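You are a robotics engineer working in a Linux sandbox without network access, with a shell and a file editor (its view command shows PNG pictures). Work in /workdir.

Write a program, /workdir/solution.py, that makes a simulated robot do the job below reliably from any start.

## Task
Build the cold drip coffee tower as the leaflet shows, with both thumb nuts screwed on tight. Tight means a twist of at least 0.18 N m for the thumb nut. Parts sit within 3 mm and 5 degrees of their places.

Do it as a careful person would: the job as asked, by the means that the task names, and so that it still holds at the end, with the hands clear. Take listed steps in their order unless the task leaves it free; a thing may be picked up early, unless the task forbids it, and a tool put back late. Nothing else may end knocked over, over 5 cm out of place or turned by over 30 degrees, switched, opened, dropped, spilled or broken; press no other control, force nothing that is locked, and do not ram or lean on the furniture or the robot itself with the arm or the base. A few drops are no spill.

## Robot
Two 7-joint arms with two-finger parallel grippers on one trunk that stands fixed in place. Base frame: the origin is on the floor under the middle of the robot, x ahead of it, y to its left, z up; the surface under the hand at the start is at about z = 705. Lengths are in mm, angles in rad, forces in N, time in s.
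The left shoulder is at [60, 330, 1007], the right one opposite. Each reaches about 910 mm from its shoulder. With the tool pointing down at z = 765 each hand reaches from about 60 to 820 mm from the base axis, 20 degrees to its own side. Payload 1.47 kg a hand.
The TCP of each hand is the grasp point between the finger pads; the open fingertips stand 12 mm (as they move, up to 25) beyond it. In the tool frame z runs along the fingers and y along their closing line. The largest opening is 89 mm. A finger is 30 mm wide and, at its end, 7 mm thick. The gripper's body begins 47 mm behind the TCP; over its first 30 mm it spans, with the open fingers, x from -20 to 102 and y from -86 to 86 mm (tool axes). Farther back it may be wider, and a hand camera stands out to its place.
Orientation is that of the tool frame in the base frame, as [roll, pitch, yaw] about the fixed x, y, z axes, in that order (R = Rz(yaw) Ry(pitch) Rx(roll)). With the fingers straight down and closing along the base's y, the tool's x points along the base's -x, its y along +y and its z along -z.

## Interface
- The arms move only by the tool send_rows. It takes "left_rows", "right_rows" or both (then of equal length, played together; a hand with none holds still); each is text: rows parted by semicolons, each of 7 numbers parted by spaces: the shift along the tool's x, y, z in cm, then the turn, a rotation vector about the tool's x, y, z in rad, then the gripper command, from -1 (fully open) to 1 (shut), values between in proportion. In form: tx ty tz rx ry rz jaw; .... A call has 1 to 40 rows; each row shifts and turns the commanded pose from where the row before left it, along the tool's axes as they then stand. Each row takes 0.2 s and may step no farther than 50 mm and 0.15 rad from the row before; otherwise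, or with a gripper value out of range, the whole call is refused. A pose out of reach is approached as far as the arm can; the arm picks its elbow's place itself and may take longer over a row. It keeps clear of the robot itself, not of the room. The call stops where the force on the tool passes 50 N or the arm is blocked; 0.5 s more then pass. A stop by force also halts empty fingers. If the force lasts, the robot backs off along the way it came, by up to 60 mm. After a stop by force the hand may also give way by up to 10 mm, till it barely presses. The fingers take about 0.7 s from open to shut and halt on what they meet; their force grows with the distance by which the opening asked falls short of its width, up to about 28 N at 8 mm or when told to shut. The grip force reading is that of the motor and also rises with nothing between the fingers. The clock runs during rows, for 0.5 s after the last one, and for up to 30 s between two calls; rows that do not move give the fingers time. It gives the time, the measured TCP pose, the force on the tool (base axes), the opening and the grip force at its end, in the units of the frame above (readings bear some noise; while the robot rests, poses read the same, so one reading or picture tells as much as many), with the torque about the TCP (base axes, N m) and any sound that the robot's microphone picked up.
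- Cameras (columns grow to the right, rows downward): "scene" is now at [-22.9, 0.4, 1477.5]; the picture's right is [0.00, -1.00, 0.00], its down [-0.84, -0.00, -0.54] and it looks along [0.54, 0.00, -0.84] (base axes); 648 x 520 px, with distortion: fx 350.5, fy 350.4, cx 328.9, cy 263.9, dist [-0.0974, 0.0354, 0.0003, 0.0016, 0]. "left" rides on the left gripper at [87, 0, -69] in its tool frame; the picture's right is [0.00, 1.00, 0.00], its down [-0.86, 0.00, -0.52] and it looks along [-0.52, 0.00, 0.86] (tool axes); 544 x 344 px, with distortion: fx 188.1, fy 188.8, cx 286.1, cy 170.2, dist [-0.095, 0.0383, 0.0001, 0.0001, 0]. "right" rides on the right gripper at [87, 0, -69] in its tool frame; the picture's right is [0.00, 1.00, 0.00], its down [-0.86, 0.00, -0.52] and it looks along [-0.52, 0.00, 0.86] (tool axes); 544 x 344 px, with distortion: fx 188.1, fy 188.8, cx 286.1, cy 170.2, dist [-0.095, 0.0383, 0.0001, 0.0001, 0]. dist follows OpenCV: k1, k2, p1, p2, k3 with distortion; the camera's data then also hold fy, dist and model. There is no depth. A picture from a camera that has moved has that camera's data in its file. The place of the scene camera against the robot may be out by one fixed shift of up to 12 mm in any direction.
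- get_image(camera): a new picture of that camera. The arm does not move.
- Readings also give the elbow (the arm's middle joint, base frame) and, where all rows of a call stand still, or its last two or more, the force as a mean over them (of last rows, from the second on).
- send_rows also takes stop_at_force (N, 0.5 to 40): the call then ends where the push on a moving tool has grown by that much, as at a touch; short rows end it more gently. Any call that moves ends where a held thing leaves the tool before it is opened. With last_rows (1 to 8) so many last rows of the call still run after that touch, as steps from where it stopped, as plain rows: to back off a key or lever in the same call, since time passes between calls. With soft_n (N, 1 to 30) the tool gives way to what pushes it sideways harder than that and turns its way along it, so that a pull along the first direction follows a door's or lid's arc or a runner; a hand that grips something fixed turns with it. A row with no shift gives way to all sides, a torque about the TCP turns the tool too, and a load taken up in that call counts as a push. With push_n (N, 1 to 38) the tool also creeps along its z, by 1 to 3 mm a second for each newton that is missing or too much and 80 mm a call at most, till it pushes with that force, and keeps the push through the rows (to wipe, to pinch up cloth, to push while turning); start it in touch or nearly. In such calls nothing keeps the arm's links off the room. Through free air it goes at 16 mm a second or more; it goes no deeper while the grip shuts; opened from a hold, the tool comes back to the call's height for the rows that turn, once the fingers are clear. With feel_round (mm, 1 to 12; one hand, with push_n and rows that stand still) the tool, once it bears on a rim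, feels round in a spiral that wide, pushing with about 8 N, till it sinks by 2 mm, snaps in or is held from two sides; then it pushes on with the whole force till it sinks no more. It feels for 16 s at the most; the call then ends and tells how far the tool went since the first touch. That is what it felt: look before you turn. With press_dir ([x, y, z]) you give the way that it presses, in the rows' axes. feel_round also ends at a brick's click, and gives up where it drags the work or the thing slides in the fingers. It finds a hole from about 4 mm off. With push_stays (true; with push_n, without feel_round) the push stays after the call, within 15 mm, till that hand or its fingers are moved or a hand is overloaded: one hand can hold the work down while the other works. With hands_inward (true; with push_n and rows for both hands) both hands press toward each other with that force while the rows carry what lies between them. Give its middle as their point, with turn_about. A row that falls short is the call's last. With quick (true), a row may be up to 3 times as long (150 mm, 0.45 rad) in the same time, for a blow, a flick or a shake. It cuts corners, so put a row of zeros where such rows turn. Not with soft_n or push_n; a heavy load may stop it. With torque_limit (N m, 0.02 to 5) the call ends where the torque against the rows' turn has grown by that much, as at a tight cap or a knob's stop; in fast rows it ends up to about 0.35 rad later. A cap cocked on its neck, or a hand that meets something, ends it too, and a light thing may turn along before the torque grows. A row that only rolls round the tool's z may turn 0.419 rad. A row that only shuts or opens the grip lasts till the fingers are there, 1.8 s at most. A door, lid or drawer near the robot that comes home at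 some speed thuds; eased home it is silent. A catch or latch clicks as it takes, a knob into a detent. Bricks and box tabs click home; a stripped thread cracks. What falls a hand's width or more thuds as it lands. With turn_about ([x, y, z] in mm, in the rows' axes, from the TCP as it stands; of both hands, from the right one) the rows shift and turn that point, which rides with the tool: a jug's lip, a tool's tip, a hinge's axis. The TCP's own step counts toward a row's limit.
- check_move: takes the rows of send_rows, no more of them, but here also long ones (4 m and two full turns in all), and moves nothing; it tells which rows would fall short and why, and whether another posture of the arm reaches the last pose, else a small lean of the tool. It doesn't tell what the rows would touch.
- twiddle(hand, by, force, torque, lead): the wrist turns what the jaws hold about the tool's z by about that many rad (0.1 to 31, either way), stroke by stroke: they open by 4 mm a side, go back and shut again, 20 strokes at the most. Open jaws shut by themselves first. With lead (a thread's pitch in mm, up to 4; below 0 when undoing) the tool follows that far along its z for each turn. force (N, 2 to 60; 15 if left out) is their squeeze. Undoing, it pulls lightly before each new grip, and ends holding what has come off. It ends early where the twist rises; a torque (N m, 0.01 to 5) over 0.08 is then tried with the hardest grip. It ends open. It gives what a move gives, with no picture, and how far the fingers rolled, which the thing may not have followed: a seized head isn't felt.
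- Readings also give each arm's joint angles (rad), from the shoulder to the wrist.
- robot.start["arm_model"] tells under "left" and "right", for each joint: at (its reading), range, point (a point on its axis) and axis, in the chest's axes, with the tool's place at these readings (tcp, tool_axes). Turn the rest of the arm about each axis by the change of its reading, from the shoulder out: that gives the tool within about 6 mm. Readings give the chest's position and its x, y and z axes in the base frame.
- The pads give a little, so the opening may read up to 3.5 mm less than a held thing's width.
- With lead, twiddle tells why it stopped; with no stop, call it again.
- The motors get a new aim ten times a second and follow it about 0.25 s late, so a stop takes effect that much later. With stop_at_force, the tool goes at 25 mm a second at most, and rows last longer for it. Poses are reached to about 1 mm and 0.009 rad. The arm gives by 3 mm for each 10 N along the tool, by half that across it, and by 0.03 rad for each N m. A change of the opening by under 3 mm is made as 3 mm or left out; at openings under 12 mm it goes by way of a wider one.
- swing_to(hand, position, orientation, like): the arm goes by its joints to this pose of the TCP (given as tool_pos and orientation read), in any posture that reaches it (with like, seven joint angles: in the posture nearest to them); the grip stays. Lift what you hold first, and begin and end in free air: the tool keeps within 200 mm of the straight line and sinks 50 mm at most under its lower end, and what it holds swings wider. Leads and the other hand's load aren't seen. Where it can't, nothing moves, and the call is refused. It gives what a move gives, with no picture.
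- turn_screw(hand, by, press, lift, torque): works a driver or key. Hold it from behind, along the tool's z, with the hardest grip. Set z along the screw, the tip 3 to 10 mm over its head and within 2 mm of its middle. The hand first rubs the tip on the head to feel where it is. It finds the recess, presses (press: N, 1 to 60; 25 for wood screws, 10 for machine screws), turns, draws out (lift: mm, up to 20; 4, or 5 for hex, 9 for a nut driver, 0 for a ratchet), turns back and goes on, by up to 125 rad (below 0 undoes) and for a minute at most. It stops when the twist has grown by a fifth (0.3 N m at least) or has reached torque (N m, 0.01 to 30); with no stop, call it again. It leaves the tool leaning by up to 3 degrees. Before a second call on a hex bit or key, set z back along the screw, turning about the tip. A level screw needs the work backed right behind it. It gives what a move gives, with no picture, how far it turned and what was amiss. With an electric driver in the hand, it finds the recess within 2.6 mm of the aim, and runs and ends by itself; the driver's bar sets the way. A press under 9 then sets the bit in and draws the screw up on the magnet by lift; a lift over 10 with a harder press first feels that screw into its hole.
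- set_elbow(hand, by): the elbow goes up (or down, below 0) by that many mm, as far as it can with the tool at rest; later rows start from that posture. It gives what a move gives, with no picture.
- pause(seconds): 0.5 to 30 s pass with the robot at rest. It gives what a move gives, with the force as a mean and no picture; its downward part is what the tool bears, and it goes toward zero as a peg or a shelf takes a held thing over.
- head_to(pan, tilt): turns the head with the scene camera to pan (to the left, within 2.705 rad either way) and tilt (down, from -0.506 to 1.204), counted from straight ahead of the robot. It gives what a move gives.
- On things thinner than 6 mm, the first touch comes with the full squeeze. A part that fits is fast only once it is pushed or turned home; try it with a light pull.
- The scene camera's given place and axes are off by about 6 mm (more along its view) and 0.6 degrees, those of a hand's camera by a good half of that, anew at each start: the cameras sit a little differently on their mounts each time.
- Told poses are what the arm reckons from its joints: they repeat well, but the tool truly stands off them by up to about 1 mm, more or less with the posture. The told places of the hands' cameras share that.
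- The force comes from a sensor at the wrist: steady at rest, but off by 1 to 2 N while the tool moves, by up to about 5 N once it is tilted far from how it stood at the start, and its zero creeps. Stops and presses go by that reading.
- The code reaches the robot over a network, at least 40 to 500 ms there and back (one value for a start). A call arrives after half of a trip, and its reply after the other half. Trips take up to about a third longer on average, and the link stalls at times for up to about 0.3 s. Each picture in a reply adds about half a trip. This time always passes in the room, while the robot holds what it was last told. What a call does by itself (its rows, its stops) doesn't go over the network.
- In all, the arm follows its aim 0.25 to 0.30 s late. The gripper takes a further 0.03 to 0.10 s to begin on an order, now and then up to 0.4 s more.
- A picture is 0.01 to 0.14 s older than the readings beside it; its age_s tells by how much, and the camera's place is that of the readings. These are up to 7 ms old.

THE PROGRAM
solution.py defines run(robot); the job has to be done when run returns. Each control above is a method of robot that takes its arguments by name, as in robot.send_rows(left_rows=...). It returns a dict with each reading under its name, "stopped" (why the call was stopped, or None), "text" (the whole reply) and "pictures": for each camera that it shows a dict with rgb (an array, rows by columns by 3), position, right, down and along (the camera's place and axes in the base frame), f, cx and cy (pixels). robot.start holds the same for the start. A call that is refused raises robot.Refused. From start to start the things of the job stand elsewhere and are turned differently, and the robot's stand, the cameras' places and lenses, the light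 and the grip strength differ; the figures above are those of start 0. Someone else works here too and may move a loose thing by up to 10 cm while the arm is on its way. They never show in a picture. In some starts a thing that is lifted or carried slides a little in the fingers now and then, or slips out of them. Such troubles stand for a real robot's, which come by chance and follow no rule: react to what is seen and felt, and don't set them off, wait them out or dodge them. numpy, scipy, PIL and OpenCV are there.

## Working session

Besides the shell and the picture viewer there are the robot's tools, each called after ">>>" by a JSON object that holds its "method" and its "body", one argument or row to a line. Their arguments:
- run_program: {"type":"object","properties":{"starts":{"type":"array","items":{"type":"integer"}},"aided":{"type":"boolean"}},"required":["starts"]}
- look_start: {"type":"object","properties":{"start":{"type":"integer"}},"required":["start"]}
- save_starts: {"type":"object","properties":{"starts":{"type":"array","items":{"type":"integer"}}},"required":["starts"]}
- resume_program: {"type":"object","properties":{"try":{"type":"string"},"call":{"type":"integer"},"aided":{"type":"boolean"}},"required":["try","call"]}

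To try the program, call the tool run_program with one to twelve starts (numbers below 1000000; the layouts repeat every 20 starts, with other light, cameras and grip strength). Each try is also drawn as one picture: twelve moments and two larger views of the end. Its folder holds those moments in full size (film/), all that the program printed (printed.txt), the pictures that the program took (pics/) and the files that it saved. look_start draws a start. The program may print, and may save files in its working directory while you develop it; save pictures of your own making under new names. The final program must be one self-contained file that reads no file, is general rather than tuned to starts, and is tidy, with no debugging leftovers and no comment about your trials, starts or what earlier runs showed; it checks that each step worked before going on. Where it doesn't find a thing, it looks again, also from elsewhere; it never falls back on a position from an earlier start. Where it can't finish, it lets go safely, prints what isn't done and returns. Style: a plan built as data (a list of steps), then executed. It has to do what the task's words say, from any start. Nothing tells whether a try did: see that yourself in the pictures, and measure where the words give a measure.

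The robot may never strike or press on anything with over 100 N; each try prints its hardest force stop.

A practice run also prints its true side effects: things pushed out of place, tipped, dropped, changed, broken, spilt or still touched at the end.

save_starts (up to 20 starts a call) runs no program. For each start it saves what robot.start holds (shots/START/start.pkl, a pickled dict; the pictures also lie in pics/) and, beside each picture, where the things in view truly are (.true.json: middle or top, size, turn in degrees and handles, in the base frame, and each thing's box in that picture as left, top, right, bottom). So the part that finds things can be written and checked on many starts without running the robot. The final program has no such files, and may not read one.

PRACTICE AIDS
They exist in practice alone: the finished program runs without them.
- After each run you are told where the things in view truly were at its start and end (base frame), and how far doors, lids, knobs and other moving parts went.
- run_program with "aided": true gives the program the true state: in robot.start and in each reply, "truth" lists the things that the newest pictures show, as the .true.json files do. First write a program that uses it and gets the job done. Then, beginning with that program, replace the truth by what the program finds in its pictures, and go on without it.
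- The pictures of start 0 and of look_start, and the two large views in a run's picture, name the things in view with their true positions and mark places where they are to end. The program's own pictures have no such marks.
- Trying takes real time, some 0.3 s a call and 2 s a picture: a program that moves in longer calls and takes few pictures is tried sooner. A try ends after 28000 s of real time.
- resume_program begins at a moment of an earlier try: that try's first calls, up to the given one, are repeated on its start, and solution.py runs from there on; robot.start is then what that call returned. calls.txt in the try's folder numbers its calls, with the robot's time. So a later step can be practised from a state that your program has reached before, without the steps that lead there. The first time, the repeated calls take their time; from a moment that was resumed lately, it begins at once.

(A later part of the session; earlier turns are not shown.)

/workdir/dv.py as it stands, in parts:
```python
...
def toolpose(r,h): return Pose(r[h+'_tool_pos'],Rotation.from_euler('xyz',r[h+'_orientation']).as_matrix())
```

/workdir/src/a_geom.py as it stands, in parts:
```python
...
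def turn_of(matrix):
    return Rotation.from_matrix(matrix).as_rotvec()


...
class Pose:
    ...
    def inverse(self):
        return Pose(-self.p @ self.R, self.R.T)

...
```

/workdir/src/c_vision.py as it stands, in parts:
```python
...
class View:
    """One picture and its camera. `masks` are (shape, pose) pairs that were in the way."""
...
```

```bash
cd /workdir; cat src/c_vision.py dv.py lib.py dev_motion.py mont.py tmp/t1.py
```

```text
# ---------------------------------------------------------------- pictures

class View:
    """One picture and its camera. `masks` are (shape, pose) pairs that were in the way."""

    def __init__(self, picture, mount=Pose(), masks=(), tool=None):
        axes = np.stack([picture["right"], picture["down"], picture["along"]], 1)
        self.told = Pose(picture["position"], Rotation.from_matrix(axes).as_matrix())
        self.camera = self.told @ mount
        self.masks, self.tool = list(masks), tool
        self.focus = np.array([picture["f"], picture["fy"]])
        self.centre = np.array([picture["cx"], picture["cy"]])
        self.lens = np.array(picture["dist"], float)
        self.image = cv2.GaussianBlur(np.asarray(picture["rgb"], np.float32), (0, 0), 0.6)
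        self.size = np.array(self.image.shape[1::-1])

    def project(self, points):
        local = self.camera.local(points)
        x, y = (np.clip(local[..., i] / np.maximum(local[..., 2], 1.0), -3, 3) for i in (0, 1))
        k1, k2, p1, p2, k3 = self.lens
        r2 = x * x + y * y
        radial = 1 + r2 * (k1 + r2 * (k2 + r2 * k3))
        bent = np.stack([x * radial + 2 * p1 * x * y + p2 * (r2 + 2 * x * x),
                         y * radial + p1 * (r2 + 2 * y * y) + 2 * p2 * x * y], -1)
        return bent * self.focus + self.centre

    def slopes(self, points):
        """Pixels per mm, as (point, base axis, picture axis)."""
        return (self.project(points[:, None] + 0.1 * np.eye(3)) - self.project(points)[:, None]) / 0.1

    def inside(self, pixels, border=4):
        return ((pixels > border) & (pixels < self.size - 1 - border)).all(-1)

    def sees(self, points, others=()):
        seen = self.inside(self.project(points))
        for shape, pose in (*self.masks, *others):
            seen[seen] = ~shape.hides(pose.local(points[seen]), pose.local(self.camera.p), 1.0)
        return seen

    def colours(self, pixels):
        grid = pixels.reshape(len(pixels), -1, 2).astype(np.float32)
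        found = cv2.remap(self.image, grid, None, cv2.INTER_CUBIC, borderMode=cv2.BORDER_REPLICATE)
        return found.reshape(*pixels.shape[:-1], 3)

    def edges(self, shape, pose, others=()):
        """The model's edge points that show here, and their tangents, in its own frame."""
        points, tangents = shape.edges(pose.local(self.camera.p))
        seen = self.sees(pose.place(points), others)
        return points[seen], tangents[seen]

    def normals(self, points, tangents):
        along = unit(self.project(points + 0.2 * tangents) - self.project(points))
        return np.stack([-along[:, 1], along[:, 0]], 1)

    def nearest_edges(self, pixels, normals, span):
        """For each pixel: how far along its normal the picture has an edge, and how clear it is."""
        steps = np.arange(-span - 1.5, span + 1.6, 0.5)
        along = normals[:, ::-1] * [1, -1]
        line = pixels[:, None] + steps[:, None] * normals[:, None]
        profile = sum(self.colours(line + side * along[:, None]) for side in (-1, 0, 1)) / 3
        light = (np.maximum(profile, 1) / 128) ** 2         # the lens blurs light, not pixel values
        slope = norm(light[:, 2:] - light[:, :-2])
        before, here, after, steps = slope[:, :-2], slope[:, 1:-1], slope[:, 2:], steps[2:-2]
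        contrast = 64 * here / np.sqrt(light[:, 2:-2].mean(2) + 0.05)
        worth = np.sqrt(contrast) * np.exp(-(steps / span) ** 2) * ((here >= before) & (here > after))
        best = np.arange(len(pixels)), worth.argmax(1)
        bend = np.minimum(before[best] + after[best] - 2 * here[best], -1e-9)
        offset = steps[best[1]] + np.clip(0.25 * (before[best] - after[best]) / bend, -0.3, 0.3)
        strength = contrast[best] * (worth[best] > 0)
        return offset, strength ** 2 / (strength ** 2 + 9.0 ** 2)


@dataclass
class Matches:
    """Model points (own frame) and the picture edges that they should lie on."""
    view: View
    points: np.ndarray
    normals: np.ndarray
    pixels: np.ndarray
    clear: np.ndarray

    @classmethod
    def near(cls, view, pose, points, tangents, span):
        placed = pose.place(points)
        pixels, normals = view.project(placed), view.normals(placed, tangents @ pose.R.T)
        offset, clear = view.nearest_edges(pixels, normals, span)
        return cls(view, points, normals, pixels + offset[:, None] * normals, clear)

    def misses(self, pose):
        """Misses in pixels, and their slopes along the base axes."""
        placed = pose.place(self.points)
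        miss = ((self.view.project(placed) - self.pixels) * self.normals).sum(1)
        return miss, np.einsum("nij,nj->ni", self.view.slopes(placed), self.normals)

    def weights(self, miss, scale):
        return self.clear / (1 + (miss / scale) ** 2) ** 2


@dataclass
class Fit:
    pose: Pose
    score: float            # share of the expected edges that the pictures show
    count: int = 0
    matches: list = field(default_factory=list)


def refine(shape, views, pose, slack, others=(), spans=(4, 3, 2, 1.5, 1.5), anchor=None, axes=np.eye(3)):
    """Fits the shape to the views. `slack` tells by how much it may shift along and turn about
    the columns of `axes`, counted from the anchor."""
    anchor = anchor or pose
    basis = np.kron(np.eye(2), axes) * slack
    matches = []
    for index, span in enumerate(spans):
        if index % 3 == 0:
            shown = [(view, *view.edges(shape, pose, others)) for view in views]
        matches = [Matches.near(view, pose, p, t, span) for view, p, t in shown if len(p)]
        if not matches:
            return Fit(pose, 0.0)
        for _ in range(3):
            strayed = np.linalg.solve(basis, np.r_[pose.p - anchor.p, turn_of(pose.R @ anchor.R.T)])
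            matrix, vector = np.eye(6), -strayed
            for match in matches:
                miss, slope = match.misses(pose)
                rows = np.hstack([slope, np.cross(match.points @ pose.R.T, slope)]) @ basis
                weighted = rows.T * match.weights(miss, span / 2) * 2
                matrix, vector = matrix + weighted @ rows, vector - weighted @ miss
            pose = pose.moved(*(basis @ np.linalg.solve(matrix, vector)).reshape(2, 3))
    found = np.concatenate([m.clear * np.exp(-(m.misses(pose)[0] / 0.8) ** 2) for m in matches])
    return Fit(pose, float(found.mean()), len(found), matches)

import glob,pickle,json,sys,time
import lib
from lib import stack,ortho,dirs
for f in sorted(glob.glob('/workdir/src/[a-z]_*.py')): exec(compile(open(f).read(),f,'exec'))
np.set_printoptions(precision=2,suppress=True,linewidth=200)
def draw(view,items,scale=2,crop=None,others=()):
    """items: (shape,pose)"""
    im=cv2.resize(np.clip(view.image,0,255).astype(np.uint8)[:,:,::-1],None,fx=scale,fy=scale,interpolation=cv2.INTER_CUBIC)
    allp=[]
    for shape,pose in items:
        p,t=view.edges(shape,pose,others)
        if not len(p): continue
        uv=(view.project(pose.place(p))+0.5)*scale-0.5; allp.append(uv)
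        for q in uv: cv2.circle(im,tuple(np.round(q).astype(int)),1 if scale>3 else 0,(255,0,255),-1)
    if crop is not None and allp:
        uv=np.vstack(allp); a=np.maximum(uv.min(0)-crop*scale,0).astype(int); b=(uv.max(0)+crop*scale).astype(int); im=im[a[1]:b[1],a[0]:b[0]]
    return im
def ps(P): return f'{np.round(P.p,2)} yaw {P.yaw/DEG:.2f} tilt {np.round(P.R[:2,2]/DEG,2)}'
MOUNT0={'right':Pose([-3.43,2.68,-4.1],turn(np.array([-.16,-.1,.4])*DEG)),'left':Pose([-1.38,2.2,-.39],turn(np.array([-.57,.16,-.1])*DEG))}
def calpic(p,mount):
    c=View(p,mount).camera; q=dict(p); q.update(position=c.p,right=c.R[:,0],down=c.R[:,1],along=c.R[:,2]); return q
SH={'tower base':BASE,'long post':LONG_POST,'short post':SHORT_POST,'drip jug':JUG,'jug funnel':FUNNEL,'cup shelf':CUP_SHELF,'grounds cup':CUP,'sieve disc':SIEVE,'cup lid':CUP_LID,'flask shelf':FLASK_SHELF,'water flask':FLASK,'valve needle':NEEDLE,'flask lid':FLASK_LID,'thumb nut':NUT}
def truepose(t): return upright(np.array(t['centre'])-[0,0,t['size'][2]/2],t['yaw']*DEG)
def toolpose(r,h): return Pose(r[h+'_tool_pos'],Rotation.from_euler('xyz',r[h+'_orientation']).as_matrix())
import numpy as np, cv2, json, pickle
from scipy.spatial.transform import Rotation as Rot
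def project(p, X):
    X=np.atleast_2d(X)-p['position']
    z=X@p['along']; x=X@p['right']/z; y=X@p['down']/z
    k1,k2,p1,p2,k3=p['dist']; r2=x*x+y*y; g=1+k1*r2+k2*r2*r2+k3*r2**3
    xd=x*g+2*p1*x*y+p2*(r2+2*x*x); yd=y*g+p1*(r2+2*y*y)+2*p2*x*y
    return np.stack([p['f']*xd+p['cx'],p['fy']*yd+p['cy']],1)
def rays(p, uv):
    K=np.array([[p['f'],0,p['cx']],[0,p['fy'],p['cy']],[0,0,1.]])
    n=cv2.undistortPointsIter(np.array(uv,float).reshape(-1,1,2),K,np.array(p['dist'],float),None,None,(3,50,1e-9)).reshape(-1,2)
    return n[:,:1]*p['right']+n[:,1:]*p['down']+p['along']
def onplane(p,uv,z):
    d=rays(p,uv); return p['position']+d*((z-p['position'][2])/d[:,2:])
def loadpic(path):
    p=json.load(open(path[:-4]+'.json'))
    for k in ('position','right','down','along','dist'): p[k]=np.array(p[k],float)
    p['rgb']=cv2.imread(path)[:,:,::-1].copy()
    return p
def tri(obs):
    A=np.zeros((3,3));b=np.zeros(3)
    for p,uv in obs:
        d=rays(p,[uv])[0]; d/=np.linalg.norm(d); M=np.eye(3)-np.outer(d,d); A+=M; b+=M@p['position']
    return np.linalg.solve(A,b)
import glob
def pic(run,i):
    return loadpic(glob.glob(f'/workdir/runs/{run}_*/pics/{int(i):03d}_*.png')[0])
def ortho(p,o,u,v,ur,vr,s=5,grid=10,gain=1.0):
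    """plane through o, picture right = u, picture up = v"""
    o,u,v=[np.array(a,float) for a in (o,u,v)]
    U,V=np.meshgrid(np.arange(ur[0],ur[1],1/s),np.arange(vr[1],vr[0],-1/s))
    uv=project(p,o+U.reshape(-1,1)*u+V.reshape(-1,1)*v).astype(np.float32)
    im=cv2.remap(p['rgb'],uv[:,0].reshape(U.shape),uv[:,1].reshape(U.shape),cv2.INTER_CUBIC)[:,:,::-1].copy()
    im=np.clip(255*(im/255.)**(1/gain),0,255).astype(np.uint8)
    if grid:
        for a in np.arange(np.ceil(ur[0]/grid)*grid,ur[1],grid):
            x=int(round((a-ur[0])*s)); cv2.putText(im,str(int(a)),(x-8,10),0,0.35,(0,255,255),1)
            for b in np.arange(np.ceil(vr[0]/grid)*grid,vr[1],grid):
                y=int(round((vr[1]-b)*s)); cv2.drawMarker(im,(x,y),(0,255,0),cv2.MARKER_CROSS,5,1)
        for b in np.arange(np.ceil(vr[0]/grid)*grid,vr[1],grid):
            cv2.putText(im,str(int(b)),(0,int((vr[1]-b)*s)+4),0,0.35,(0,255,255),1)
    return im
def stack(rows,name='/workdir/tmp/a.png'):
    out=[]
    for r in rows:
        h=max(i.shape[0] for i in r)
        out.append(np.hstack([cv2.copyMakeBorder(i,0,h-i.shape[0]+2,0,2,cv2.BORDER_CONSTANT) for i in r]))
    w=max(i.shape[1] for i in out)
    cv2.imwrite(name,np.vstack([cv2.copyMakeBorder(i,0,0,0,w-i.shape[1],cv2.BORDER_CONSTANT) for i in out]))
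def dirs(deg):
    a=np.radians(deg); return np.array([np.cos(a),np.sin(a),0]),np.array([-np.sin(a),np.cos(a),0])
import numpy as np, pickle, time
from scipy.spatial.transform import Rotation as Rot
def rotz(a): return Rot.from_euler('z',a).as_matrix()
def tool_frame(az,pitch=0.):
    """camera side faces azimuth az; fingers lean by pitch toward az"""
    return rotz(az)@Rot.from_euler('y',-pitch).as_matrix()@np.diag([1.,-1,-1])
class Arm:
    def __init__(s,robot,side):
        s.robot=robot;s.side=side;s.r=robot.start;s.jaw=-1;s.log=[]
        m=robot.start['arm_model'][side]; s.m={k:np.array(v,float) for k,v in m.items()}
        s.chest=np.array(robot.start['chest position'])
    @property
    def p(s): return np.array(s.r[s.side+'_tool_pos'],float)
    @property
    def R(s): return Rot.from_euler('xyz',s.r[s.side+'_orientation']).as_matrix()
    @property
    def q(s): return np.array(s.r[s.side+'_joint angles'])
    def fk(s,q):
        R=np.eye(3);t=np.zeros(3);ax=[];pt=[]
        for a,c,d in zip(s.m['axis'],s.m['point'],q-s.m['at']):
            ax.append(R@a);pt.append(R@c+t+s.chest)
            Q=Rot.from_rotvec(a*d).as_matrix(); t=t+R@(c-Q@c); R=R@Q
        return R@s.m['tcp']+t+s.chest,R@s.m['tool_axes'].T,np.array(ax),np.array(pt)
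    def ik(s,p,R):
        sh=s.m['point'][0]+s.chest
        az=np.arctan2(p[1]-sh[1],p[0]-sh[0])
        q=np.array([az*s.m['axis'][0][2],0.2,0,1.8,0,1.2,0])
        for i in range(100):
            P,Q,ax,pt=s.fk(q)
            e=np.r_[p-P,300*Rot.from_matrix(R@Q.T).as_rotvec()]
            J=np.vstack([np.cross(ax,P-pt).T,300*ax.T]); J[:,2]=0
            d=J.T@np.linalg.solve(J@J.T+100*np.eye(6),e)
            q=q+d/max(1,np.abs(d).max()/0.3)
            if np.abs(e).max()<0.1: return q
        return None
    def send(s,rows,**k):
        s.r=s.robot.send_rows(**{s.side+'_rows':';'.join(' '.join(f'{v:.5f}' for v in r) for r in rows)},**k)
        if s.r['stopped']: print('STOP',s.r['stopped'])
        return s.r
    def go(s,p,R=None,step=45,rest=2,**k):
        p0,R0=s.p,s.R; p=np.array(p,float); R=R0 if R is None else R
        rv=Rot.from_matrix(R0.T@R).as_rotvec()
        n=int(max(1,np.ceil(np.linalg.norm(p-p0)/step),np.ceil(np.linalg.norm(rv)/0.14)))
        rows=[];Q=R0
        for i in range(n):
            rows.append([*(Q.T@(p-p0)/n/10),*(rv/n),s.jaw]); Q=Q@Rot.from_rotvec(rv/n).as_matrix()
        s.send(rows+[[0]*6+[s.jaw]]*rest,**k)
        s.show('go',p,R)
    def show(s,t,p=None,R=None):
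        e='' if p is None else f"err {np.round(s.p-p,1)} {np.round(1000*Rot.from_matrix(s.R@R.T).as_rotvec())}"
        print(t,s.side,s.p,e,'q',np.round(s.q,2),'F',s.r[s.side+'_wrist_force'],'gap',s.r[s.side+'_finger_gap'],s.r[s.side+'_grip_force'],'t',s.r['clock'])
    def swing(s,p,R):
        p=np.array(p,float);q=s.ik(p,R); print('ik',np.round(q,2))
        s.r=s.robot.swing_to(hand=s.side,position=list(p),orientation=list(Rot.from_matrix(R).as_euler('xyz')),like=list(q))
        s.show('swing',p,R)
    def grip(s,gap):
        s.jaw=1-2*gap/89; s.send([[0]*6+[s.jaw]]+[[0]*6+[s.jaw]]*2); s.show(f'grip {gap}')
    def pic(s,tag='',other=None):
        r=s.robot.get_image(camera=s.side); s.log.append(dict(tag=tag,pic=r['pictures'][s.side],p=s.p,R=s.R,gap=s.r[s.side+'_finger_gap'],r=(other or s).r,truth=r.get('truth')))
import sys,cv2,numpy as np,glob
# mont.py run cols scale idx...
run=glob.glob(f'runs/{sys.argv[1]}_*')[0]; cols=int(sys.argv[2]); sc=float(sys.argv[3])
ims=[]
for i in sys.argv[4:]:
    f=glob.glob(f'{run}/pics/{int(i):03d}_*.png')[0]; im=cv2.imread(f)
    if 'scene' not in f: im=im[::-1,::-1].copy()
    else: im=cv2.resize(im[:410],(544,344))
    im=cv2.resize(im,None,fx=sc,fy=sc,interpolation=cv2.INTER_CUBIC)
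    cv2.putText(im,i,(5,20),0,0.7,(0,255,255),2); ims.append(im)
while len(ims)%cols: ims.append(np.zeros_like(ims[0]))
cv2.imwrite('tmp/a.png',np.vstack([np.hstack(ims[j:j+cols]) for j in range(0,len(ims),cols)]))
import dv
from dv import *
from scipy.optimize import least_squares
L,R=pickle.load(open('runs/005_start0/log.pkl','rb'))
out={};ims=[]
for gam in (1,1.5,2.2):
  dv.TONE=lambda p:128/gam*(np.maximum(p,0)/128)**gam
  for name,log in (('right',R),('left',L)):
    log=[x for x in log if x['tag']=='base']
    views=[View(x['pic'],masks=[(hand_shape(x['gap']),Pose(x['p'],x['R']))]) for x in log]
    M=[]
    for v in views:
        f=refine(BASE,[v],upright([462,-40,705],-90*DEG),[10,10,10,.02,.02,.05],spans=(10,8,6,4,3,2,1.5,1.5))
        m=f.matches[0]; keep=(m.points[:,2]>23.9)&(m.clear>0.3)
        M.append(Matches(v,m.points[keep],m.normals[keep],m.pixels[keep],m.clear[keep]))
    for mode in (0,1,2):
        def res(x,raw=False):
            mount=Pose(x[:3],turn(x[3:6]/100)); B=upright(x[6:9],x[9]/100); r=[]
            for i,m in enumerate(M):
                m.view.camera=m.view.told@mount
                f0,c0=m.view.focus,m.view.centre
                if mode==2: m.view.focus=f0+x[10:12]; m.view.centre=c0+x[12:14]
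                P=m.points.copy(); rad=np.hypot(P[:,0],P[:,1])<45; sq=(abs(abs(P[:,0])-70)<8)&(abs(P[:,1])<8); ou=~rad&~sq
                P[rad,:2]*=1+x[14]/42; P[sq,1]*=1+x[15]/7.25; cx=np.sign(P[sq,0])*70; P[sq,0]=cx+(P[sq,0]-cx)*(1+x[15]/7.25)+np.sign(cx)*x[16]
                if mode: P[ou,0]*=1+x[17]/100; P[ou,1]*=1+x[17]/62
                r.append(((m.view.project(B.place(P))-m.pixels)*m.normals).sum(1))
                m.view.focus,m.view.centre=f0,c0
            if raw: return r
            return np.r_[np.concatenate(r),x[10:]*0.01,x[16]*100]
        s=least_squares(res,np.r_[np.zeros(6),462,-40,705,-157,np.zeros(8)],loss='soft_l1',f_scale=0.3)
        print(gam,name,mode,'mount',s.x[:3],s.x[3:6]/100/DEG,'base',s.x[6:9],round(s.x[9]/100/DEG,2),'intr',s.x[10:14],'dims',s.x[14:],'mad',np.median(abs(s.fun)).round(3),round(s.cost,1),len(s.fun))
```

View /workdir/start0/pics/000_scene.png

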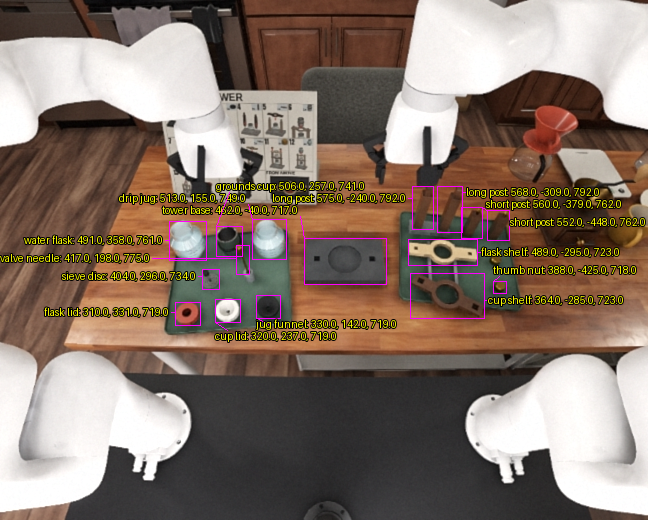

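```bash
cd /workdir; python3 - <<'E'
import pickle,json
s=pickle.load(open('shots/0/start.pkl','rb'))
for k,v in s.items():
    if k not in('pictures','text','truth'): print(k,v)
print(s['text'][:3000])
print(json.dumps(json.load(open('shots/0/pics/000_scene.true.json')))[:5000])
E
ls runs/007_start0 runs/005_start0; cat runs/007_start0/solution.py 2>/dev/null | tail -70
```

```text
stopped None
clock 0.0
left_tool_pos [456.8, 202.4, 987.0]
left_orientation [3.142, 0.0, -3.142]
left_wrist_force [0.0, 0.0, 0.0]
left_ft_torque [0.0, 0.0, 0.0]
left_finger_gap 88.9
left_grip_force 0.1
left_joint angles [1.426, -0.372, -0.997, 2.171, -0.333, 1.199, -2.553]
left_elbow [92.0, 414.9, 1290.2]
right_tool_pos [440.4, -140.4, 1033.4]
right_orientation [3.142, -0.002, 3.141]
right_wrist_force [0.0, 0.0, 0.0]
right_ft_torque [0.0, 0.0, 0.0]
right_finger_gap 88.9
right_grip_force 0.0
right_joint angles [1.456, -0.3, -0.876, 2.039, -0.237, 1.307, -2.478]
right_elbow [94.1, -389.0, 1296.9]
chest position [0.1, -0.2, 1007.1]
chest axes [[1.0, 0.0, 0.0], [0.0, 1.0, 0.0], [0.0, 0.0, 1.0]]
head pan, tilt [0.005, 1.004]
arm_model {'left': {'at': [1.42611, -0.37176, -0.99571, 2.17189, -0.33336, 1.19817, -2.55254], 'range': [[-3.05433, 3.05433], [-2.02458, 2.05949], [-3.05433, 3.05433], [-0.05236, 3.15905], [-3.05433, 3.05433], [-1.65806, 3.10669], [-3.05433, 3.05433]], 'point': [[60.0, 330.0, 0.0], [60.0, 330.0, 0.0], [44.7, 435.3, 273.0], [92.1, 415.3, 283.4], [393.7, 244.5, 226.9], [393.7, 244.5, 226.9], [456.9, 202.3, 129.9]], 'axis': [[0.0, 0.0, -1.0], [0.9896, 0.1441, 0.0], [0.0523, -0.3594, -0.9317], [0.4255, 0.8521, -0.3048], [-0.7747, 0.5171, 0.364], [0.5551, 0.8318, -0.0001], [0.0, 0.0001, 1.0]], 'slides': [False, False, False, False, False, False, False], 'tcp': [456.9, 202.3, -19.9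], 'tool_axes': [[-1.0, -0.0004, 0.0], [-0.0004, 1.0, -0.0001], [0.0, -0.0001, -1.0]]}, 'right': {'at': [1.45508, -0.30072, -0.87668, 2.03802, -0.23684, 1.30743, -2.47854], 'range': [[-3.05433, 3.05433], [-2.02458, 2.05949], [-3.05433, 3.05433], [-0.05236, 3.15905], [-3.05433, 3.05433], [-1.65806, 3.10669], [-3.05433, 3.05433]], 'point': [[60.0, -330.0, 0.0], [60.0, -330.0, 0.0], [50.0, -416.2, 279.8], [93.8, -389.0, 289.8], [380.9, -187.5, 273.1], [380.9, -187.5, 273.1], [440.6, -140.6, 176.1]], 'axis': [[0.0, 0.0, 1.0], [-0.9933, 0.1155, 0.0], [-0.0342, -0.2943, 0.9551], [-0.5506, 0.8031, 0.2277], [0.7601, 0.5951, -0.2609], [-0.6162, 0.7876, 0.0012], [-0.0012, 0.0006, -1.0]], 'slides': [False, False, False, False, False, False, False], 'tcp': [440.4, -140.5, 26.3], 'tool_axes': [[-1.0, -0.0008, 0.0012], [-0.0008, 1.0, 0.0006], [-0.0012, 0.0006, -1.0]]}}
clock: 0.0
left_tool_pos: [456.8, 202.4, 987.0]
left_orientation: [3.142, 0.0, -3.142]
left_wrist_force: [0.0, 0.0, 0.0]
left_ft_torque: [0.0, 0.0, 0.0]
left_finger_gap: 88.9
left_grip_force: 0.1
left_joint angles: [1.426, -0.372, -0.997, 2.171, -0.333, 1.199, -2.553]
left_elbow: [92.0, 414.9, 1290.2]
right_tool_pos: [440.4, -140.4, 1033.4]
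right_orientation: [3.142, -0.002, 3.141]
right_wrist_force: [0.0, 0.0, 0.0]
right_ft_torque: [0.0, 0.0, 0.0]
right_finger_gap: 88.9
right_grip_force: 0.0
right_joint angles: [1.456, -0.3, -0.876, 2.039, -0.237, 1.307, -2.478]
right_elbow: [94.1, -389.0, 1296.9]
chest position: [0.1, -0.2, 1007.1]
chest axes: [[1.0, 0.0, 0.0], [0.0, 1.0, 0.0], [0.0, 0.0, 1.0]]
head pan, tilt: [0.005, 1.004]
{"time_s": 0.0, "things": [{"name": "tower base", "centre": [462.0, -40.0, 717.0], "size": [200.0, 124.0, 24.0], "yaw": -90.0, "tilt": 0, "foot_top_z": [705.0, 729.0], "box": [304, 238, 386, 284]}, {"name": "long post", "centre": [575.0, -240.0, 792.0], "size": [24.0, 24.0, 165.0], "yaw": -96.0, "tilt": 0, "foot_top_z": [710.0, 875.0], "box": [412, 186, 433, 229]}, {"name": "short post", "centre": [560.0, -379.0, 762.0], "size": [24.0, 24.0, 107.0], "yaw": -96.0, "tilt": 0, "foot_top_z": [709.0, 816.0], "box": [461, 207, 482, 238]}, {"name": "long post", "centre": [568.0, -309.0, 792.0], "size": [24.0, 24.0, 165.0], "yaw": -96.0, "tilt": 0, "foot_top_z": [710.0, 875.0], "box": [437, 186, 462, 232]}, {"name": "short post", "centre": [552.0, -448.0, 762.0], "size": [24.0, 24.0, 107.0], "yaw": -96.0, "tilt": 0, "foot_top_z": [709.0, 816.0], "box": [487, 210, 509, 240]}, {"name": "drip jug", "centre": [513.0, 155.0, 749.0], "size": [82.0, 82.0, 80.0], "yaw": -84.0, "tilt": 0, "foot_top_z": [709.0, 789.0], "box": [252, 219, 286, 259]}, {"name": "jug funnel", "centre": [330.0, 142.0, 719.0], "size": [54.0, 54.0, 20.0], "yaw": -84.0, "tilt": 0, "foot_top_z": [709.0, 729.0], "box": [256, 295, 280, 318]}, {"name": "cup shelf", "centre": [364.0, -285.0, 723.0], "size": [176.0, 78.0, 12.0], "yaw": 60.0, "tilt": 0, "foot_top_z": [717.0, 729.0], "box": [410, 273, 484, 318]}, {"name": "grounds cup",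 "centre": [506.0, 257.0, 741.0], "size": [62.0, 62.0, 64.0], "yaw": -84.0, "tilt": 0, "foot_top_z": [709.0, 773.0], "box": [216, 226, 242, 256]}, {"name": "sieve disc", "centre": [404.0, 296.0, 734.0], "size": [45.0, 45.0, 50.0], "yaw": -84.0, "tilt": 0, "foot_top_z": [709.0, 759.0], "box": [202, 269, 219, 289]}, {"name": "cup lid", "centre": [320.0, 237.0, 719.0], "size": [55.0, 55.0, 20.0], "yaw": -84.0, "tilt": 0, "foot_top_z": [709.0, 729.0], "box": [215, 299, 240, 322]}, {"name": "flask shelf", "centre": [489.0, -295.0, 723.0], "size": [176.0, 72.0, 12.0], "yaw": -96.0, "tilt": 0, "foot_top_z": [717.0, 729.0], "box": [408, 239, 477, 265]}, {"name": "water flask", "centre": [491.0, 358.0, 761.0], "size": [82.0, 82.0, 104.0], "yaw": -84.0, "tilt": 0, "foot_top_z": [709.0, 813.0], "box": [169, 221, 206, 260]}, {"name": "valve needle", "centre": [417.0, 198.0, 775.0], "size": [14.0, 14.0, 132.0], "yaw": -84.0, "tilt": 2, "foot_top_z": [709.0, 841.0], "box": [236, 245, 249, 274]}, {"name": "flask lid", "centre": [310.0, 331.0, 719.0], "size": [54.0, 54.0, 20.0], "yaw": -84.0, "tilt": 0, "foot_top_z": [709.0, 729.0], "box": [175, 302, 200, 325]}, {"name": "thumb nut", "centre": [388.0, -425.0, 718.0], "size": [26.0, 26.0, 18.0], "yaw": -96.0, "tilt": 0, "foot_top_z": [709.0, 727.0], "box": [493, 281, 506, 293]}]}
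runs/005_start0:
calls.txt
film
film.png
log.pkl
pics
printed.txt
solution.py

runs/007_start0:
calls.txt
film
film.png
log.pkl
pics
printed.txt
solution.py
    def R(s): return Rot.from_euler('xyz',s.r[s.side+'_orientation']).as_matrix()
    @property
    def q(s): return np.array(s.r[s.side+'_joint angles'])
    def fk(s,q):
        R=np.eye(3);t=np.zeros(3);ax=[];pt=[]
        for a,c,d in zip(s.m['axis'],s.m['point'],q-s.m['at']):
            ax.append(R@a);pt.append(R@c+t+s.chest)
            Q=Rot.from_rotvec(a*d).as_matrix(); t=t+R@(c-Q@c); R=R@Q
        return R@s.m['tcp']+t+s.chest,R@s.m['tool_axes'].T,np.array(ax),np.array(pt)
    def ik(s,p,R):
        sh=s.m['point'][0]+s.chest
        az=np.arctan2(p[1]-sh[1],p[0]-sh[0])
        q=np.array([az*s.m['axis'][0][2],0.2,0,1.8,0,1.2,0])
        for i in range(100):
            P,Q,ax,pt=s.fk(q)
            e=np.r_[p-P,300*Rot.from_matrix(R@Q.T).as_rotvec()]
            J=np.vstack([np.cross(ax,P-pt).T,300*ax.T]); J[:,2]=0
            d=J.T@np.linalg.solve(J@J.T+100*np.eye(6),e)
            q=q+d/max(1,np.abs(d).max()/0.3)
            if np.abs(e).max()<0.1: return q
        return None
    def send(s,rows,**k):
        s.r=s.robot.send_rows(**{s.side+'_rows':';'.join(' '.join(f'{v:.5f}' for v in r) for r in rows)},**k)
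        if s.r['stopped']: print('STOP',s.r['stopped'])
        return s.r
    def go(s,p,R=None,step=45,rest=2,**k):
        p0,R0=s.p,s.R; p=np.array(p,float); R=R0 if R is None else R
        rv=Rot.from_matrix(R0.T@R).as_rotvec()
        n=int(max(1,np.ceil(np.linalg.norm(p-p0)/step),np.ceil(np.linalg.norm(rv)/0.14)))
        rows=[];Q=R0
        for i in range(n):
            rows.append([*(Q.T@(p-p0)/n/10),*(rv/n),s.jaw]); Q=Q@Rot.from_rotvec(rv/n).as_matrix()
        s.send(rows+[[0]*6+[s.jaw]]*rest,**k)
        s.show('go',p,R)
    def show(s,t,p=None,R=None):
        e='' if p is None else f"err {np.round(s.p-p,1)} {np.round(1000*Rot.from_matrix(s.R@R.T).as_rotvec())}"
        print(t,s.side,s.p,e,'q',np.round(s.q,2),'F',s.r[s.side+'_wrist_force'],'gap',s.r[s.side+'_finger_gap'],s.r[s.side+'_grip_force'],'t',s.r['clock'])
    def swing(s,p,R):
        p=np.array(p,float);q=s.ik(p,R); print('ik',np.round(q,2))
        s.r=s.robot.swing_to(hand=s.side,position=list(p),orientation=list(Rot.from_matrix(R).as_euler('xyz')),like=list(q))
        s.show('swing',p,R)
    def grip(s,gap):
        s.jaw=1-2*gap/89; s.send([[0]*6+[s.jaw]]+[[0]*6+[s.jaw]]*2); s.show(f'grip {gap}')
    def pic(s,tag='',other=None):
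        r=s.robot.get_image(camera=s.side); s.log.append(dict(tag=tag,pic=r['pictures'][s.side],p=s.p,R=s.R,gap=s.r[s.side+'_finger_gap'],r=(other or s).r,truth=r.get('truth')))
def run(robot):
    L,R=Arm(robot,'left'),Arm(robot,'right'); D=np.radians
    T={}
    for t in robot.start['truth']: T.setdefault(t['name'],t)
    L.swing([400,330,1080],tool_frame(0)); R.swing([400,-330,1080],tool_frame(0))
    def show(A,B,name,z,open_,az,s):
        c=np.array(T[name]['centre']); F=tool_frame(D(az))
        if A.r[A.side+'_finger_gap']!=open_: A.grip(open_)
        A.go([c[0],c[1],1050],F); A.go([c[0],c[1],max(z+70,900)],F); A.pic(name+' above')
        A.go([c[0],c[1],z+20],F);A.go([c[0],c[1],z],F,step=5); A.pic(name+' open'); A.grip(0); A.pic(name+' shut')
        A.go([c[0],c[1],z+40],F,step=10);A.go([c[0],c[1],1050],F); 
        P=np.array([400,s*30,1050.]); A.go(P,tool_frame(D(90*s))); A.pic(name+' held')
        h=T[name]['size'][2]; mid=P+[0,0,c[2]-z]
        for el,dz in ((0,0),(-25,-h/2)):
            Fb=tool_frame(D(90*s),D(90+31-el-10)); d=np.array([-0.66,0,0.75]); dist=150+h*0.25
            B.go(mid+[0,0,dz]-Fb@(d*dist+[87,0,-69]),Fb); B.pic(name+f' side{el}',A)
        B.go([400,-s*200,1000],tool_frame(D(90*s),D(90)))
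        A.go([c[0],c[1],1050],F);A.go([c[0],c[1],z+30],F);A.go([c[0],c[1],z],F,step=3); A.grip(open_); A.go([c[0],c[1],z+30],F,step=10); A.go([c[0],c[1],1050],F)
    R.go([400,-200,1000],tool_frame(D(90),D(90)))
    for a in (('jug funnel',742,75,90),('cup lid',742,75,90),('flask lid',742,75,90),('drip jug',795,75,0),('water flask',819,75,0),('grounds cup',778,80,0),('sieve disc',772,40,90),('valve needle',850,40,0)):
        show(L,R,*a,1)
    R.go([400,-330,1080],tool_frame(0)); L.swing([400,330,1080],tool_frame(0)); L.go([400,200,1000],tool_frame(D(-90),D(90)))
    for a in (('thumb nut',736,50,-6),('short post',795,50,-6),('long post',850,50,-6)):
        show(R,L,*a,-1)
    pickle.dump((L.log,R.log),open('log.pkl','wb'))
```

```bash
cd /workdir; cat > tmp/t6.py <<'E'
import sys; sys.path.insert(0,'/workdir')
from dv import *
for n in range(0,20,2):
    s=pickle.load(open(f'shots/{n}/start.pkl','rb'))
    for h in('left','right'):
        b=toolpose(s,h).inverse()@View(s['pictures'][h]).told
        print(n,h,b.p,np.round(turn_of(b.R),4).tolist(),s['pictures'][h]['f'],end=' | ')
    print(s['chest position'],s['head pan, tilt'])
E
python3 tmp/t6.py; cut -c1-150 runs/006_start0/printed.txt | head -70; tail -25 runs/006_start0/solution.py
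```

```text
0 left [ 86.9    0.14 -68.8 ] [-0.4271, -0.4232, 1.5282] 188.1 | 0 right [ 87.14  -1.18 -68.73] [-0.428, -0.4235, 1.5277] 188.1 | [0.1, -0.2, 1007.1] [0.005, 1.004]
2 left [ 86.6   -0.12 -68.9 ] [-0.4257, -0.4259, 1.529] 188.1 | 2 right [ 85.9   -0.09 -69.  ] [-0.4273, -0.4267, 1.5303] 188.1 | [-0.1, -0.0, 1007.1] [-0.023, 0.885]
4 left [ 86.5    0.21 -68.7 ] [-0.4267, -0.4229, 1.5299] 188.1 | 4 right [ 87.8    0.13 -69.1 ] [-0.4266, -0.4236, 1.5297] 188.1 | [-0.1, 0.1, 1006.9] [-0.222, 0.93]
6 left [ 86.64   0.27 -68.63] [-0.4246, -0.428, 1.5288] 188.1 | 6 right [ 87.26   0.68 -68.77] [-0.4242, -0.4277, 1.5293] 188.1 | [0.0, -0.0, 1007.2] [-0.096, 0.995]
8 left [ 86.6   -0.59 -68.5 ] [-0.4273, -0.4226, 1.5288] 188.1 | 8 right [ 85.56  -0.11 -68.87] [-0.4258, -0.4234, 1.5287] 188.1 | [0.3, -0.2, 1007.1] [-0.148, 1.045]
10 left [ 86.     0.09 -67.7 ] [-0.4247, -0.4245, 1.5283] 188.1 | 10 right [ 87.5   -0.21 -69.1 ] [-0.4251, -0.4255, 1.5296] 188.1 | [0.0, -0.1, 1007.0] [-0.113, 0.901]
12 left [ 87.    -0.14 -68.8 ] [-0.4253, -0.4252, 1.5278] 188.1 | 12 right [ 86.4   -0.41 -69.4 ] [-0.4242, -0.4255, 1.5285] 188.1 | [0.2, -0.0, 1007.0] [-0.122, 0.773]
14 left [ 86.9    0.02 -68.6 ] [-0.4263, -0.4263, 1.527] 188.1 | 14 right [ 85.93  -0.98 -68.69] [-0.4266, -0.4257, 1.5279] 188.1 | [0.1, 0.0, 1007.0] [-0.127, 0.962]
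16 left [ 86.2   -0.21 -68.6 ] [-0.425, -0.4263, 1.5266] 188.1 | 16 right [ 86.69   0.89 -68.86] [-0.4247, -0.4264, 1.5281] 188.1 | [0.1, -0.1, 1006.9] [-0.066, 1.052]
18 left [ 86.46  -0.08 -68.87] [-0.4256, -0.4233, 1.5281] 188.1 | 18 right [ 86.2    0.23 -68.9 ] [-0.4255, -0.4233, 1.5278] 188.1 | [-0.1, 0.0, 1007.0] [0.021, 1.023]
ik [ 0.54 -0.06  0.    2.17  0.    1.04  0.2 ]
swing right [440.4 -99.9 950.1] err [0.4 0.1 0.1] [-2.  1. -3.] q [ 0.66 -0.06 -0.11  2.16 -0.01  1.04  0.21] F [-0.1, -0.3, 0.2] gap 88.9 0.1 t 3.8
[0. 0. 0. 0. 0. 0.] -> [-0.2 -0.1  0. ] [-0.  0. -1.] base [-0.2  0.   0. ] [-0.2, -0.1, 0.1]
[0.3 0.  0.  0.  0.  0. ] -> [-0.2 -0.2  0.1] [-0.  0. -1.] base [-0.2  0.1 -0.1] [-0.2, -0.3, 0.1]
[0.6 0.  0.  0.  0.  0. ] -> [-0.2 -0.1  0.1] [-0.  0. -1.] base [-0.2  0.  -0.1] [-0.2, -0.1, 0.3]
[0.9 0.  0.  0.  0.  0. ] -> [0.6 0.1 0.3] [-0.  0. -1.] base [ 0.6  0.1 -0.3] [0.0, -0.1, 0.2]
[1.2 0.  0.  0.  0.  0. ] -> [0.6 0.3 0.3] [-0.  0. -1.] base [ 0.7 -0.1 -0.3] [-0.3, -0.2, 0.2]
[1.5 0.  0.  0.  0.  0. ] -> [0.7 0.2 0.3] [-0.  0. -1.] base [ 0.7  0.  -0.3] [-0.2, -0.1, 0.0]
[1.8 0.  0.  0.  0.  0. ] -> [0.6 0.3 0.3] [-0.  0. -1.] base [ 0.7 -0.1 -0.3] [-0.3, -0.2, 0.3]
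[2.1 0.  0.  0.  0.  0. ] -> [ 2.3 -0.5  0.2] [-0.  0. -1.] base [ 2.   1.2 -0.2] [-0.1, -0.3, 0.0]
[2.4 0.  0.  0.  0.  0. ] -> [ 2.3 -0.4  0.2] [-0.  0. -1.] base [ 2.   1.1 -0.2] [-0.2, -0.3, 0.0]
[2.4 2.3 0.  0.  0.  0. ] -> [2.2 2.3 0.3] [-0.  0. -1.] base [ 2.8 -1.4 -0.3] [0.1, -0.3, 0.1]
[2.4 4.6 0.  0.  0.  0. ] -> [2.3 4.5 0.3] [-0.  0. -1.] base [ 3.7 -3.4 -0.3] [0.0, -0.2, 0.1]
[2.4 6.9 0.  0.  0.  0. ] -> [1.7 6.4 0.5] [-0.  0. -1.] base [ 3.8 -5.4 -0.5] [0.3, -0.3, 0.4]
[2.4 9.2 0.  0.  0.  0. ] -> [1.9 8.5 0.3] [-0.  0. -1.] base [ 4.7 -7.3 -0.3] [-0.2, -0.1, 0.0]
[ 2.4 11.5  0.   0.   0.   0. ] -> [ 1.8 11.5  0.6] [-0.  0. -1.] base [  5.6 -10.2  -0.6] [-0.1, -0.4, 0.0]
[ 2.4 13.8  0.   0.   0.   0. ] -> [ 2.2 14.   0.4] [-0.  0. -1.] base [  6.8 -12.4  -0.4] [-0.1, -0.3, 0.1]
[ 2.4 13.8 10.3  0.   0.   0. ] -> [ 2.2 13.7 10.1] [-0.  0. -1.] base [  6.7 -12.2 -10.1] [0.3, -0.3, 0.0]
[ 2.4 13.8 20.6  0.   0.   0. ] -> [ 2.2 13.5 21. ] [-0.  0. -1.] base [  6.6 -12.  -21. ] [0.3, -0.4, 0.1]
[ 2.4 13.8 30.9  0.   0.   0. ] -> [ 1.6 14.1 31. ] [-0.  0. -1.] base [  6.2 -12.8 -31. ] [0.0, 0.0, 0.1]
[ 2.4 13.8 41.2  0.   0.   0. ] -> [ 2.  14.  41.4] [-0.  0. -1.] base [  6.6 -12.6 -41.4] [0.2, -0.1, 0.1]
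[ 2.4 13.8 41.2  0.   3.   0. ] -> [ 2.  14.  41.3] [-0.  0. -1.] base [  6.6 -12.6 -41.3] [0.1, -0.2, 0.3]
[ 2.4 13.8 41.2  0.   6.   0. ] -> [ 1.8 14.  41.3] [-3.  9. -1.] base [  6.4 -12.6 -41.3] [-0.1, -0.1, -0.2]
[ 2.4 13.8 41.2  0.   9.   0. ] -> [ 1.9 14.  41.3] [-3.  9. -1.] base [  6.5 -12.6 -41.3] [0.1, -0.3, 0.1]
[ 2.4 13.8 41.2  0.  12.   0. ] -> [ 1.9 14.1 41.3] [ 5. 11. -1.] base [  6.5 -12.7 -41.3] [0.0, -0.2, 0.0]
[ 2.4 13.8 41.2  0.  15.   0. ] -> [ 1.7 14.  41.3] [ 2. 19. -1.] base [  6.3 -12.7 -41.3] [0.0, -0.2, 0.0]
[ 2.4 13.8 41.2  0.  18.   0. ] -> [ 1.8 14.1 41.3] [ 2. 19. -1.] base [  6.4 -12.7 -41.3] [0.0, -0.2, 0.0]
[ 2.4 13.8 41.2  0.  -5.   0. ] -> [ 2.1 13.9 41.3] [-0.  1. -1.] base [  6.6 -12.5 -41.3] [0.0, -0.1, 0.0]
[  2.4  13.8  41.2   0.  -28.    0. ] -> [ 2.4 13.9 41.3] [ -0. -28.  -2.] base [  6.9 -12.4 -41.3] [0.0, -0.3, 0.3]
[  2.4  13.8  41.2   0.  -51.    0. ] -> [ 2.4 13.6 41.2] [ -2. -47.  -1.] base [  6.8 -12.1 -41.2] [0.0, -0.3, -0.3]
[  2.4  13.8  41.2   0.  -74.    0. ] -> [ 2.2 13.6 41.3] [ -2. -70.  -3.] base [  6.6 -12.2 -41.3] [-0.3, -0.2, 0.0]
[ 2.4 13.8 41.2  0.   0.   0. ] -> [ 2.1 14.  41. ] [ 3.  2. -1.] base [  6.7 -12.5 -41. ] [0.3, -0.3, 0.1]
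soft
[ 2.7 13.8 41.2  0.   0.   0. ] -> [ 2.2 14.1 41.1] [ 3.  2. -1.] base [  6.8 -12.6 -41.1] [0.2, -0.4, 0.0]
[ 3.  13.8 41.2  0.   0.   0. ] -> [ 2.2 14.  41.1] [ 3.  2. -1.] base [  6.8 -12.5 -41.1] [0.2, -0.3, 0.0]
[ 3.3 13.8 41.2  0.   0.   0. ] -> [ 3.  14.3 41.1] [ 3.  2. -1.] base [  7.6 -12.5 -41.1] [0.2, -0.3, 0.1]
[ 3.6 13.8 41.2  0.   0.   0. ] -> [ 2.9 14.1 41.1] [ 3.  2. -1.] base [  7.5 -12.4 -41.1] [0.3, -0.3, 0.2]
[ 3.9 13.8 41.2  0.   0.   0. ] -> [ 2.9 14.1 41.1] [ 3.  2. -1.] base [  7.5 -12.4 -41.1] [0.2, -0.3, 0.0]
[ 4.2 13.8 41.2  0.   0.   0. ] -> [ 4.2 13.5 41.6] [ 3.  2. -1.] base [  8.5 -11.4 -41.6] [0.2, -0.3, 0.0]
[ 4.5 13.8 41.2  0.   0.   0. ] -> [ 4.2 13.5 41.5] [ 3.  2. -1.] base [  8.5 -11.4 -41.5] [0.0, -0.4, -0.2]
[ 4.8 13.8 41.2  0.   0.   0. ] -> [ 4.2 13.5 41.5] [ 3.  2. -1.] base [  8.5 -11.4 -41.5] [0.2, -0.3, -0.3]
[ 5.1 13.8 41.2  0.   0.   0. ] -> [ 5.1 14.  41.5] [ 3.  2. -1.] base [  9.5 -11.5 -41.5] [0.0, -0.5, 0.2]
[ 5.4 13.8 41.2  0.   0.   0. ] -> [ 5.2 13.9 41.5] [ 3.  2. -1.] base [  9.5 -11.4 -41.5] [0.0, -0.1, -0.1]
[ 5.7 13.8 41.2  0.   0.   0. ] -> [ 5.1 14.  41.5] [ 3.  2. -1.] base [  9.5 -11.5 -41.5] [-0.1, -0.2, 0.2]
[ 6.  13.8 41.2  0.   0.   0. ] -> [ 5.2 13.9 41.5] [ 3.  2. -1.] base [  9.5 -11.4 -41.5] [-0.2, -0.5, 0.2]
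swing
sw right [ 449.9 -111.4  908.6] err [ 0.  -0.1  0. ] [ 4. -1.  1.] q [ 0.63 -0.   -0.12  2.22  0.    0.92  0.16] F [0.0, -0.4, 0.1] gap 88.9 0.0 t 58.
sw right [ 449.9 -111.3  908.6] err [-0.3  0.   0. ] [ 4. -1.  1.] q [ 0.63 -0.   -0.12  2.22  0.    0.92  0.16] F [0.0, -0.3, -0.1] gap 88.9 0.1 t 59
sw right [ 450.8 -111.4  908.8] err [ 0.3 -0.1  0.2] [ 4. -1.  1.] q [ 0.63 -0.   -0.12  2.22  0.    0.92  0.16] F [-0.1, -0.4, -0.2] gap 88.9 0.0 t 6
sw right [ 450.9 -111.4  908.8] err [ 0.1 -0.1  0.2] [ 4. -1.  1.] q [ 0.63 -0.   -0.12  2.22  0.    0.92  0.16] F [0.1, -0.2, -0.1] gap 88.9 0.1 t 60
sw right [ 450.8 -111.3  908.8] err [-0.3  0.   0.2] [ 4. -1.  1.] q [ 0.63 -0.   -0.12  2.22  0.    0.92  0.16] F [-0.1, -0.5, 0.0] gap 88.9 0.1 t 61
sw right [ 450.8 -111.3  908.8] err [-0.6  0.   0.2] [ 4. -1.  1.] q [ 0.63 -0.   -0.12  2.22  0.    0.92  0.16] F [-0.2, -0.4, -0.2] gap 88.9 0.1 t 6
    def pic(s,tag='',other=None):
        r=s.robot.get_image(camera=s.side); s.log.append(dict(tag=tag,pic=r['pictures'][s.side],p=s.p,R=s.R,gap=s.r[s.side+'_finger_gap'],r=(other or s).r,truth=r.get('truth')))
def run(robot):
    R=Arm(robot,'right'); D=np.radians
    R.swing([440,-100,950],tool_frame(D(20)))
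    p0,R0=R.p,R.R; tot=np.zeros(6)
    def st(rows,**k):
        nonlocal tot
        for r in rows: tot=tot+np.array(r)
        R.send([[r[0]/10,r[1]/10,r[2]/10,r[3]/1000,r[4]/1000,r[5]/1000,-1] for r in rows]+[[0]*6+[-1]]*2,**k)
        print(np.round(tot,1),'->',np.round(R0.T@(R.p-p0),1),np.round(1000*Rot.from_matrix(R0.T@R.R).as_rotvec()),'base',np.round(R.p-p0,1),R.r['right_wrist_force'])
    st([[0]*6])
    for i in range(8): st([[.3,0,0,0,0,0]])
    for i in range(6): st([[0,2.3,0,0,0,0]])
    for i in range(4): st([[0,0,10.3,0,0,0]])
    for i in range(6): st([[0,0,0,0,3,0]])
    for i in range(4): st([[0,0,0,0,-23,0]])
    st([[0,0,0,0,74,0]])
    print('soft')
    for i in range(6): st([[.3,0,0,0,0,0]],stop_at_force=20)
    for i in range(6): st([[.3,0,0,0,0,0]],soft_n=20)
    print('swing')
    p=R.p
    for i in range(6):
        R.r=robot.swing_to(hand='right',position=list(p+[0.3*i,0,0]),orientation=list(Rot.from_matrix(R0).as_euler('xyz')),like=list(R.q)); R.show('sw',p+[0.3*i,0,0],R0)
```

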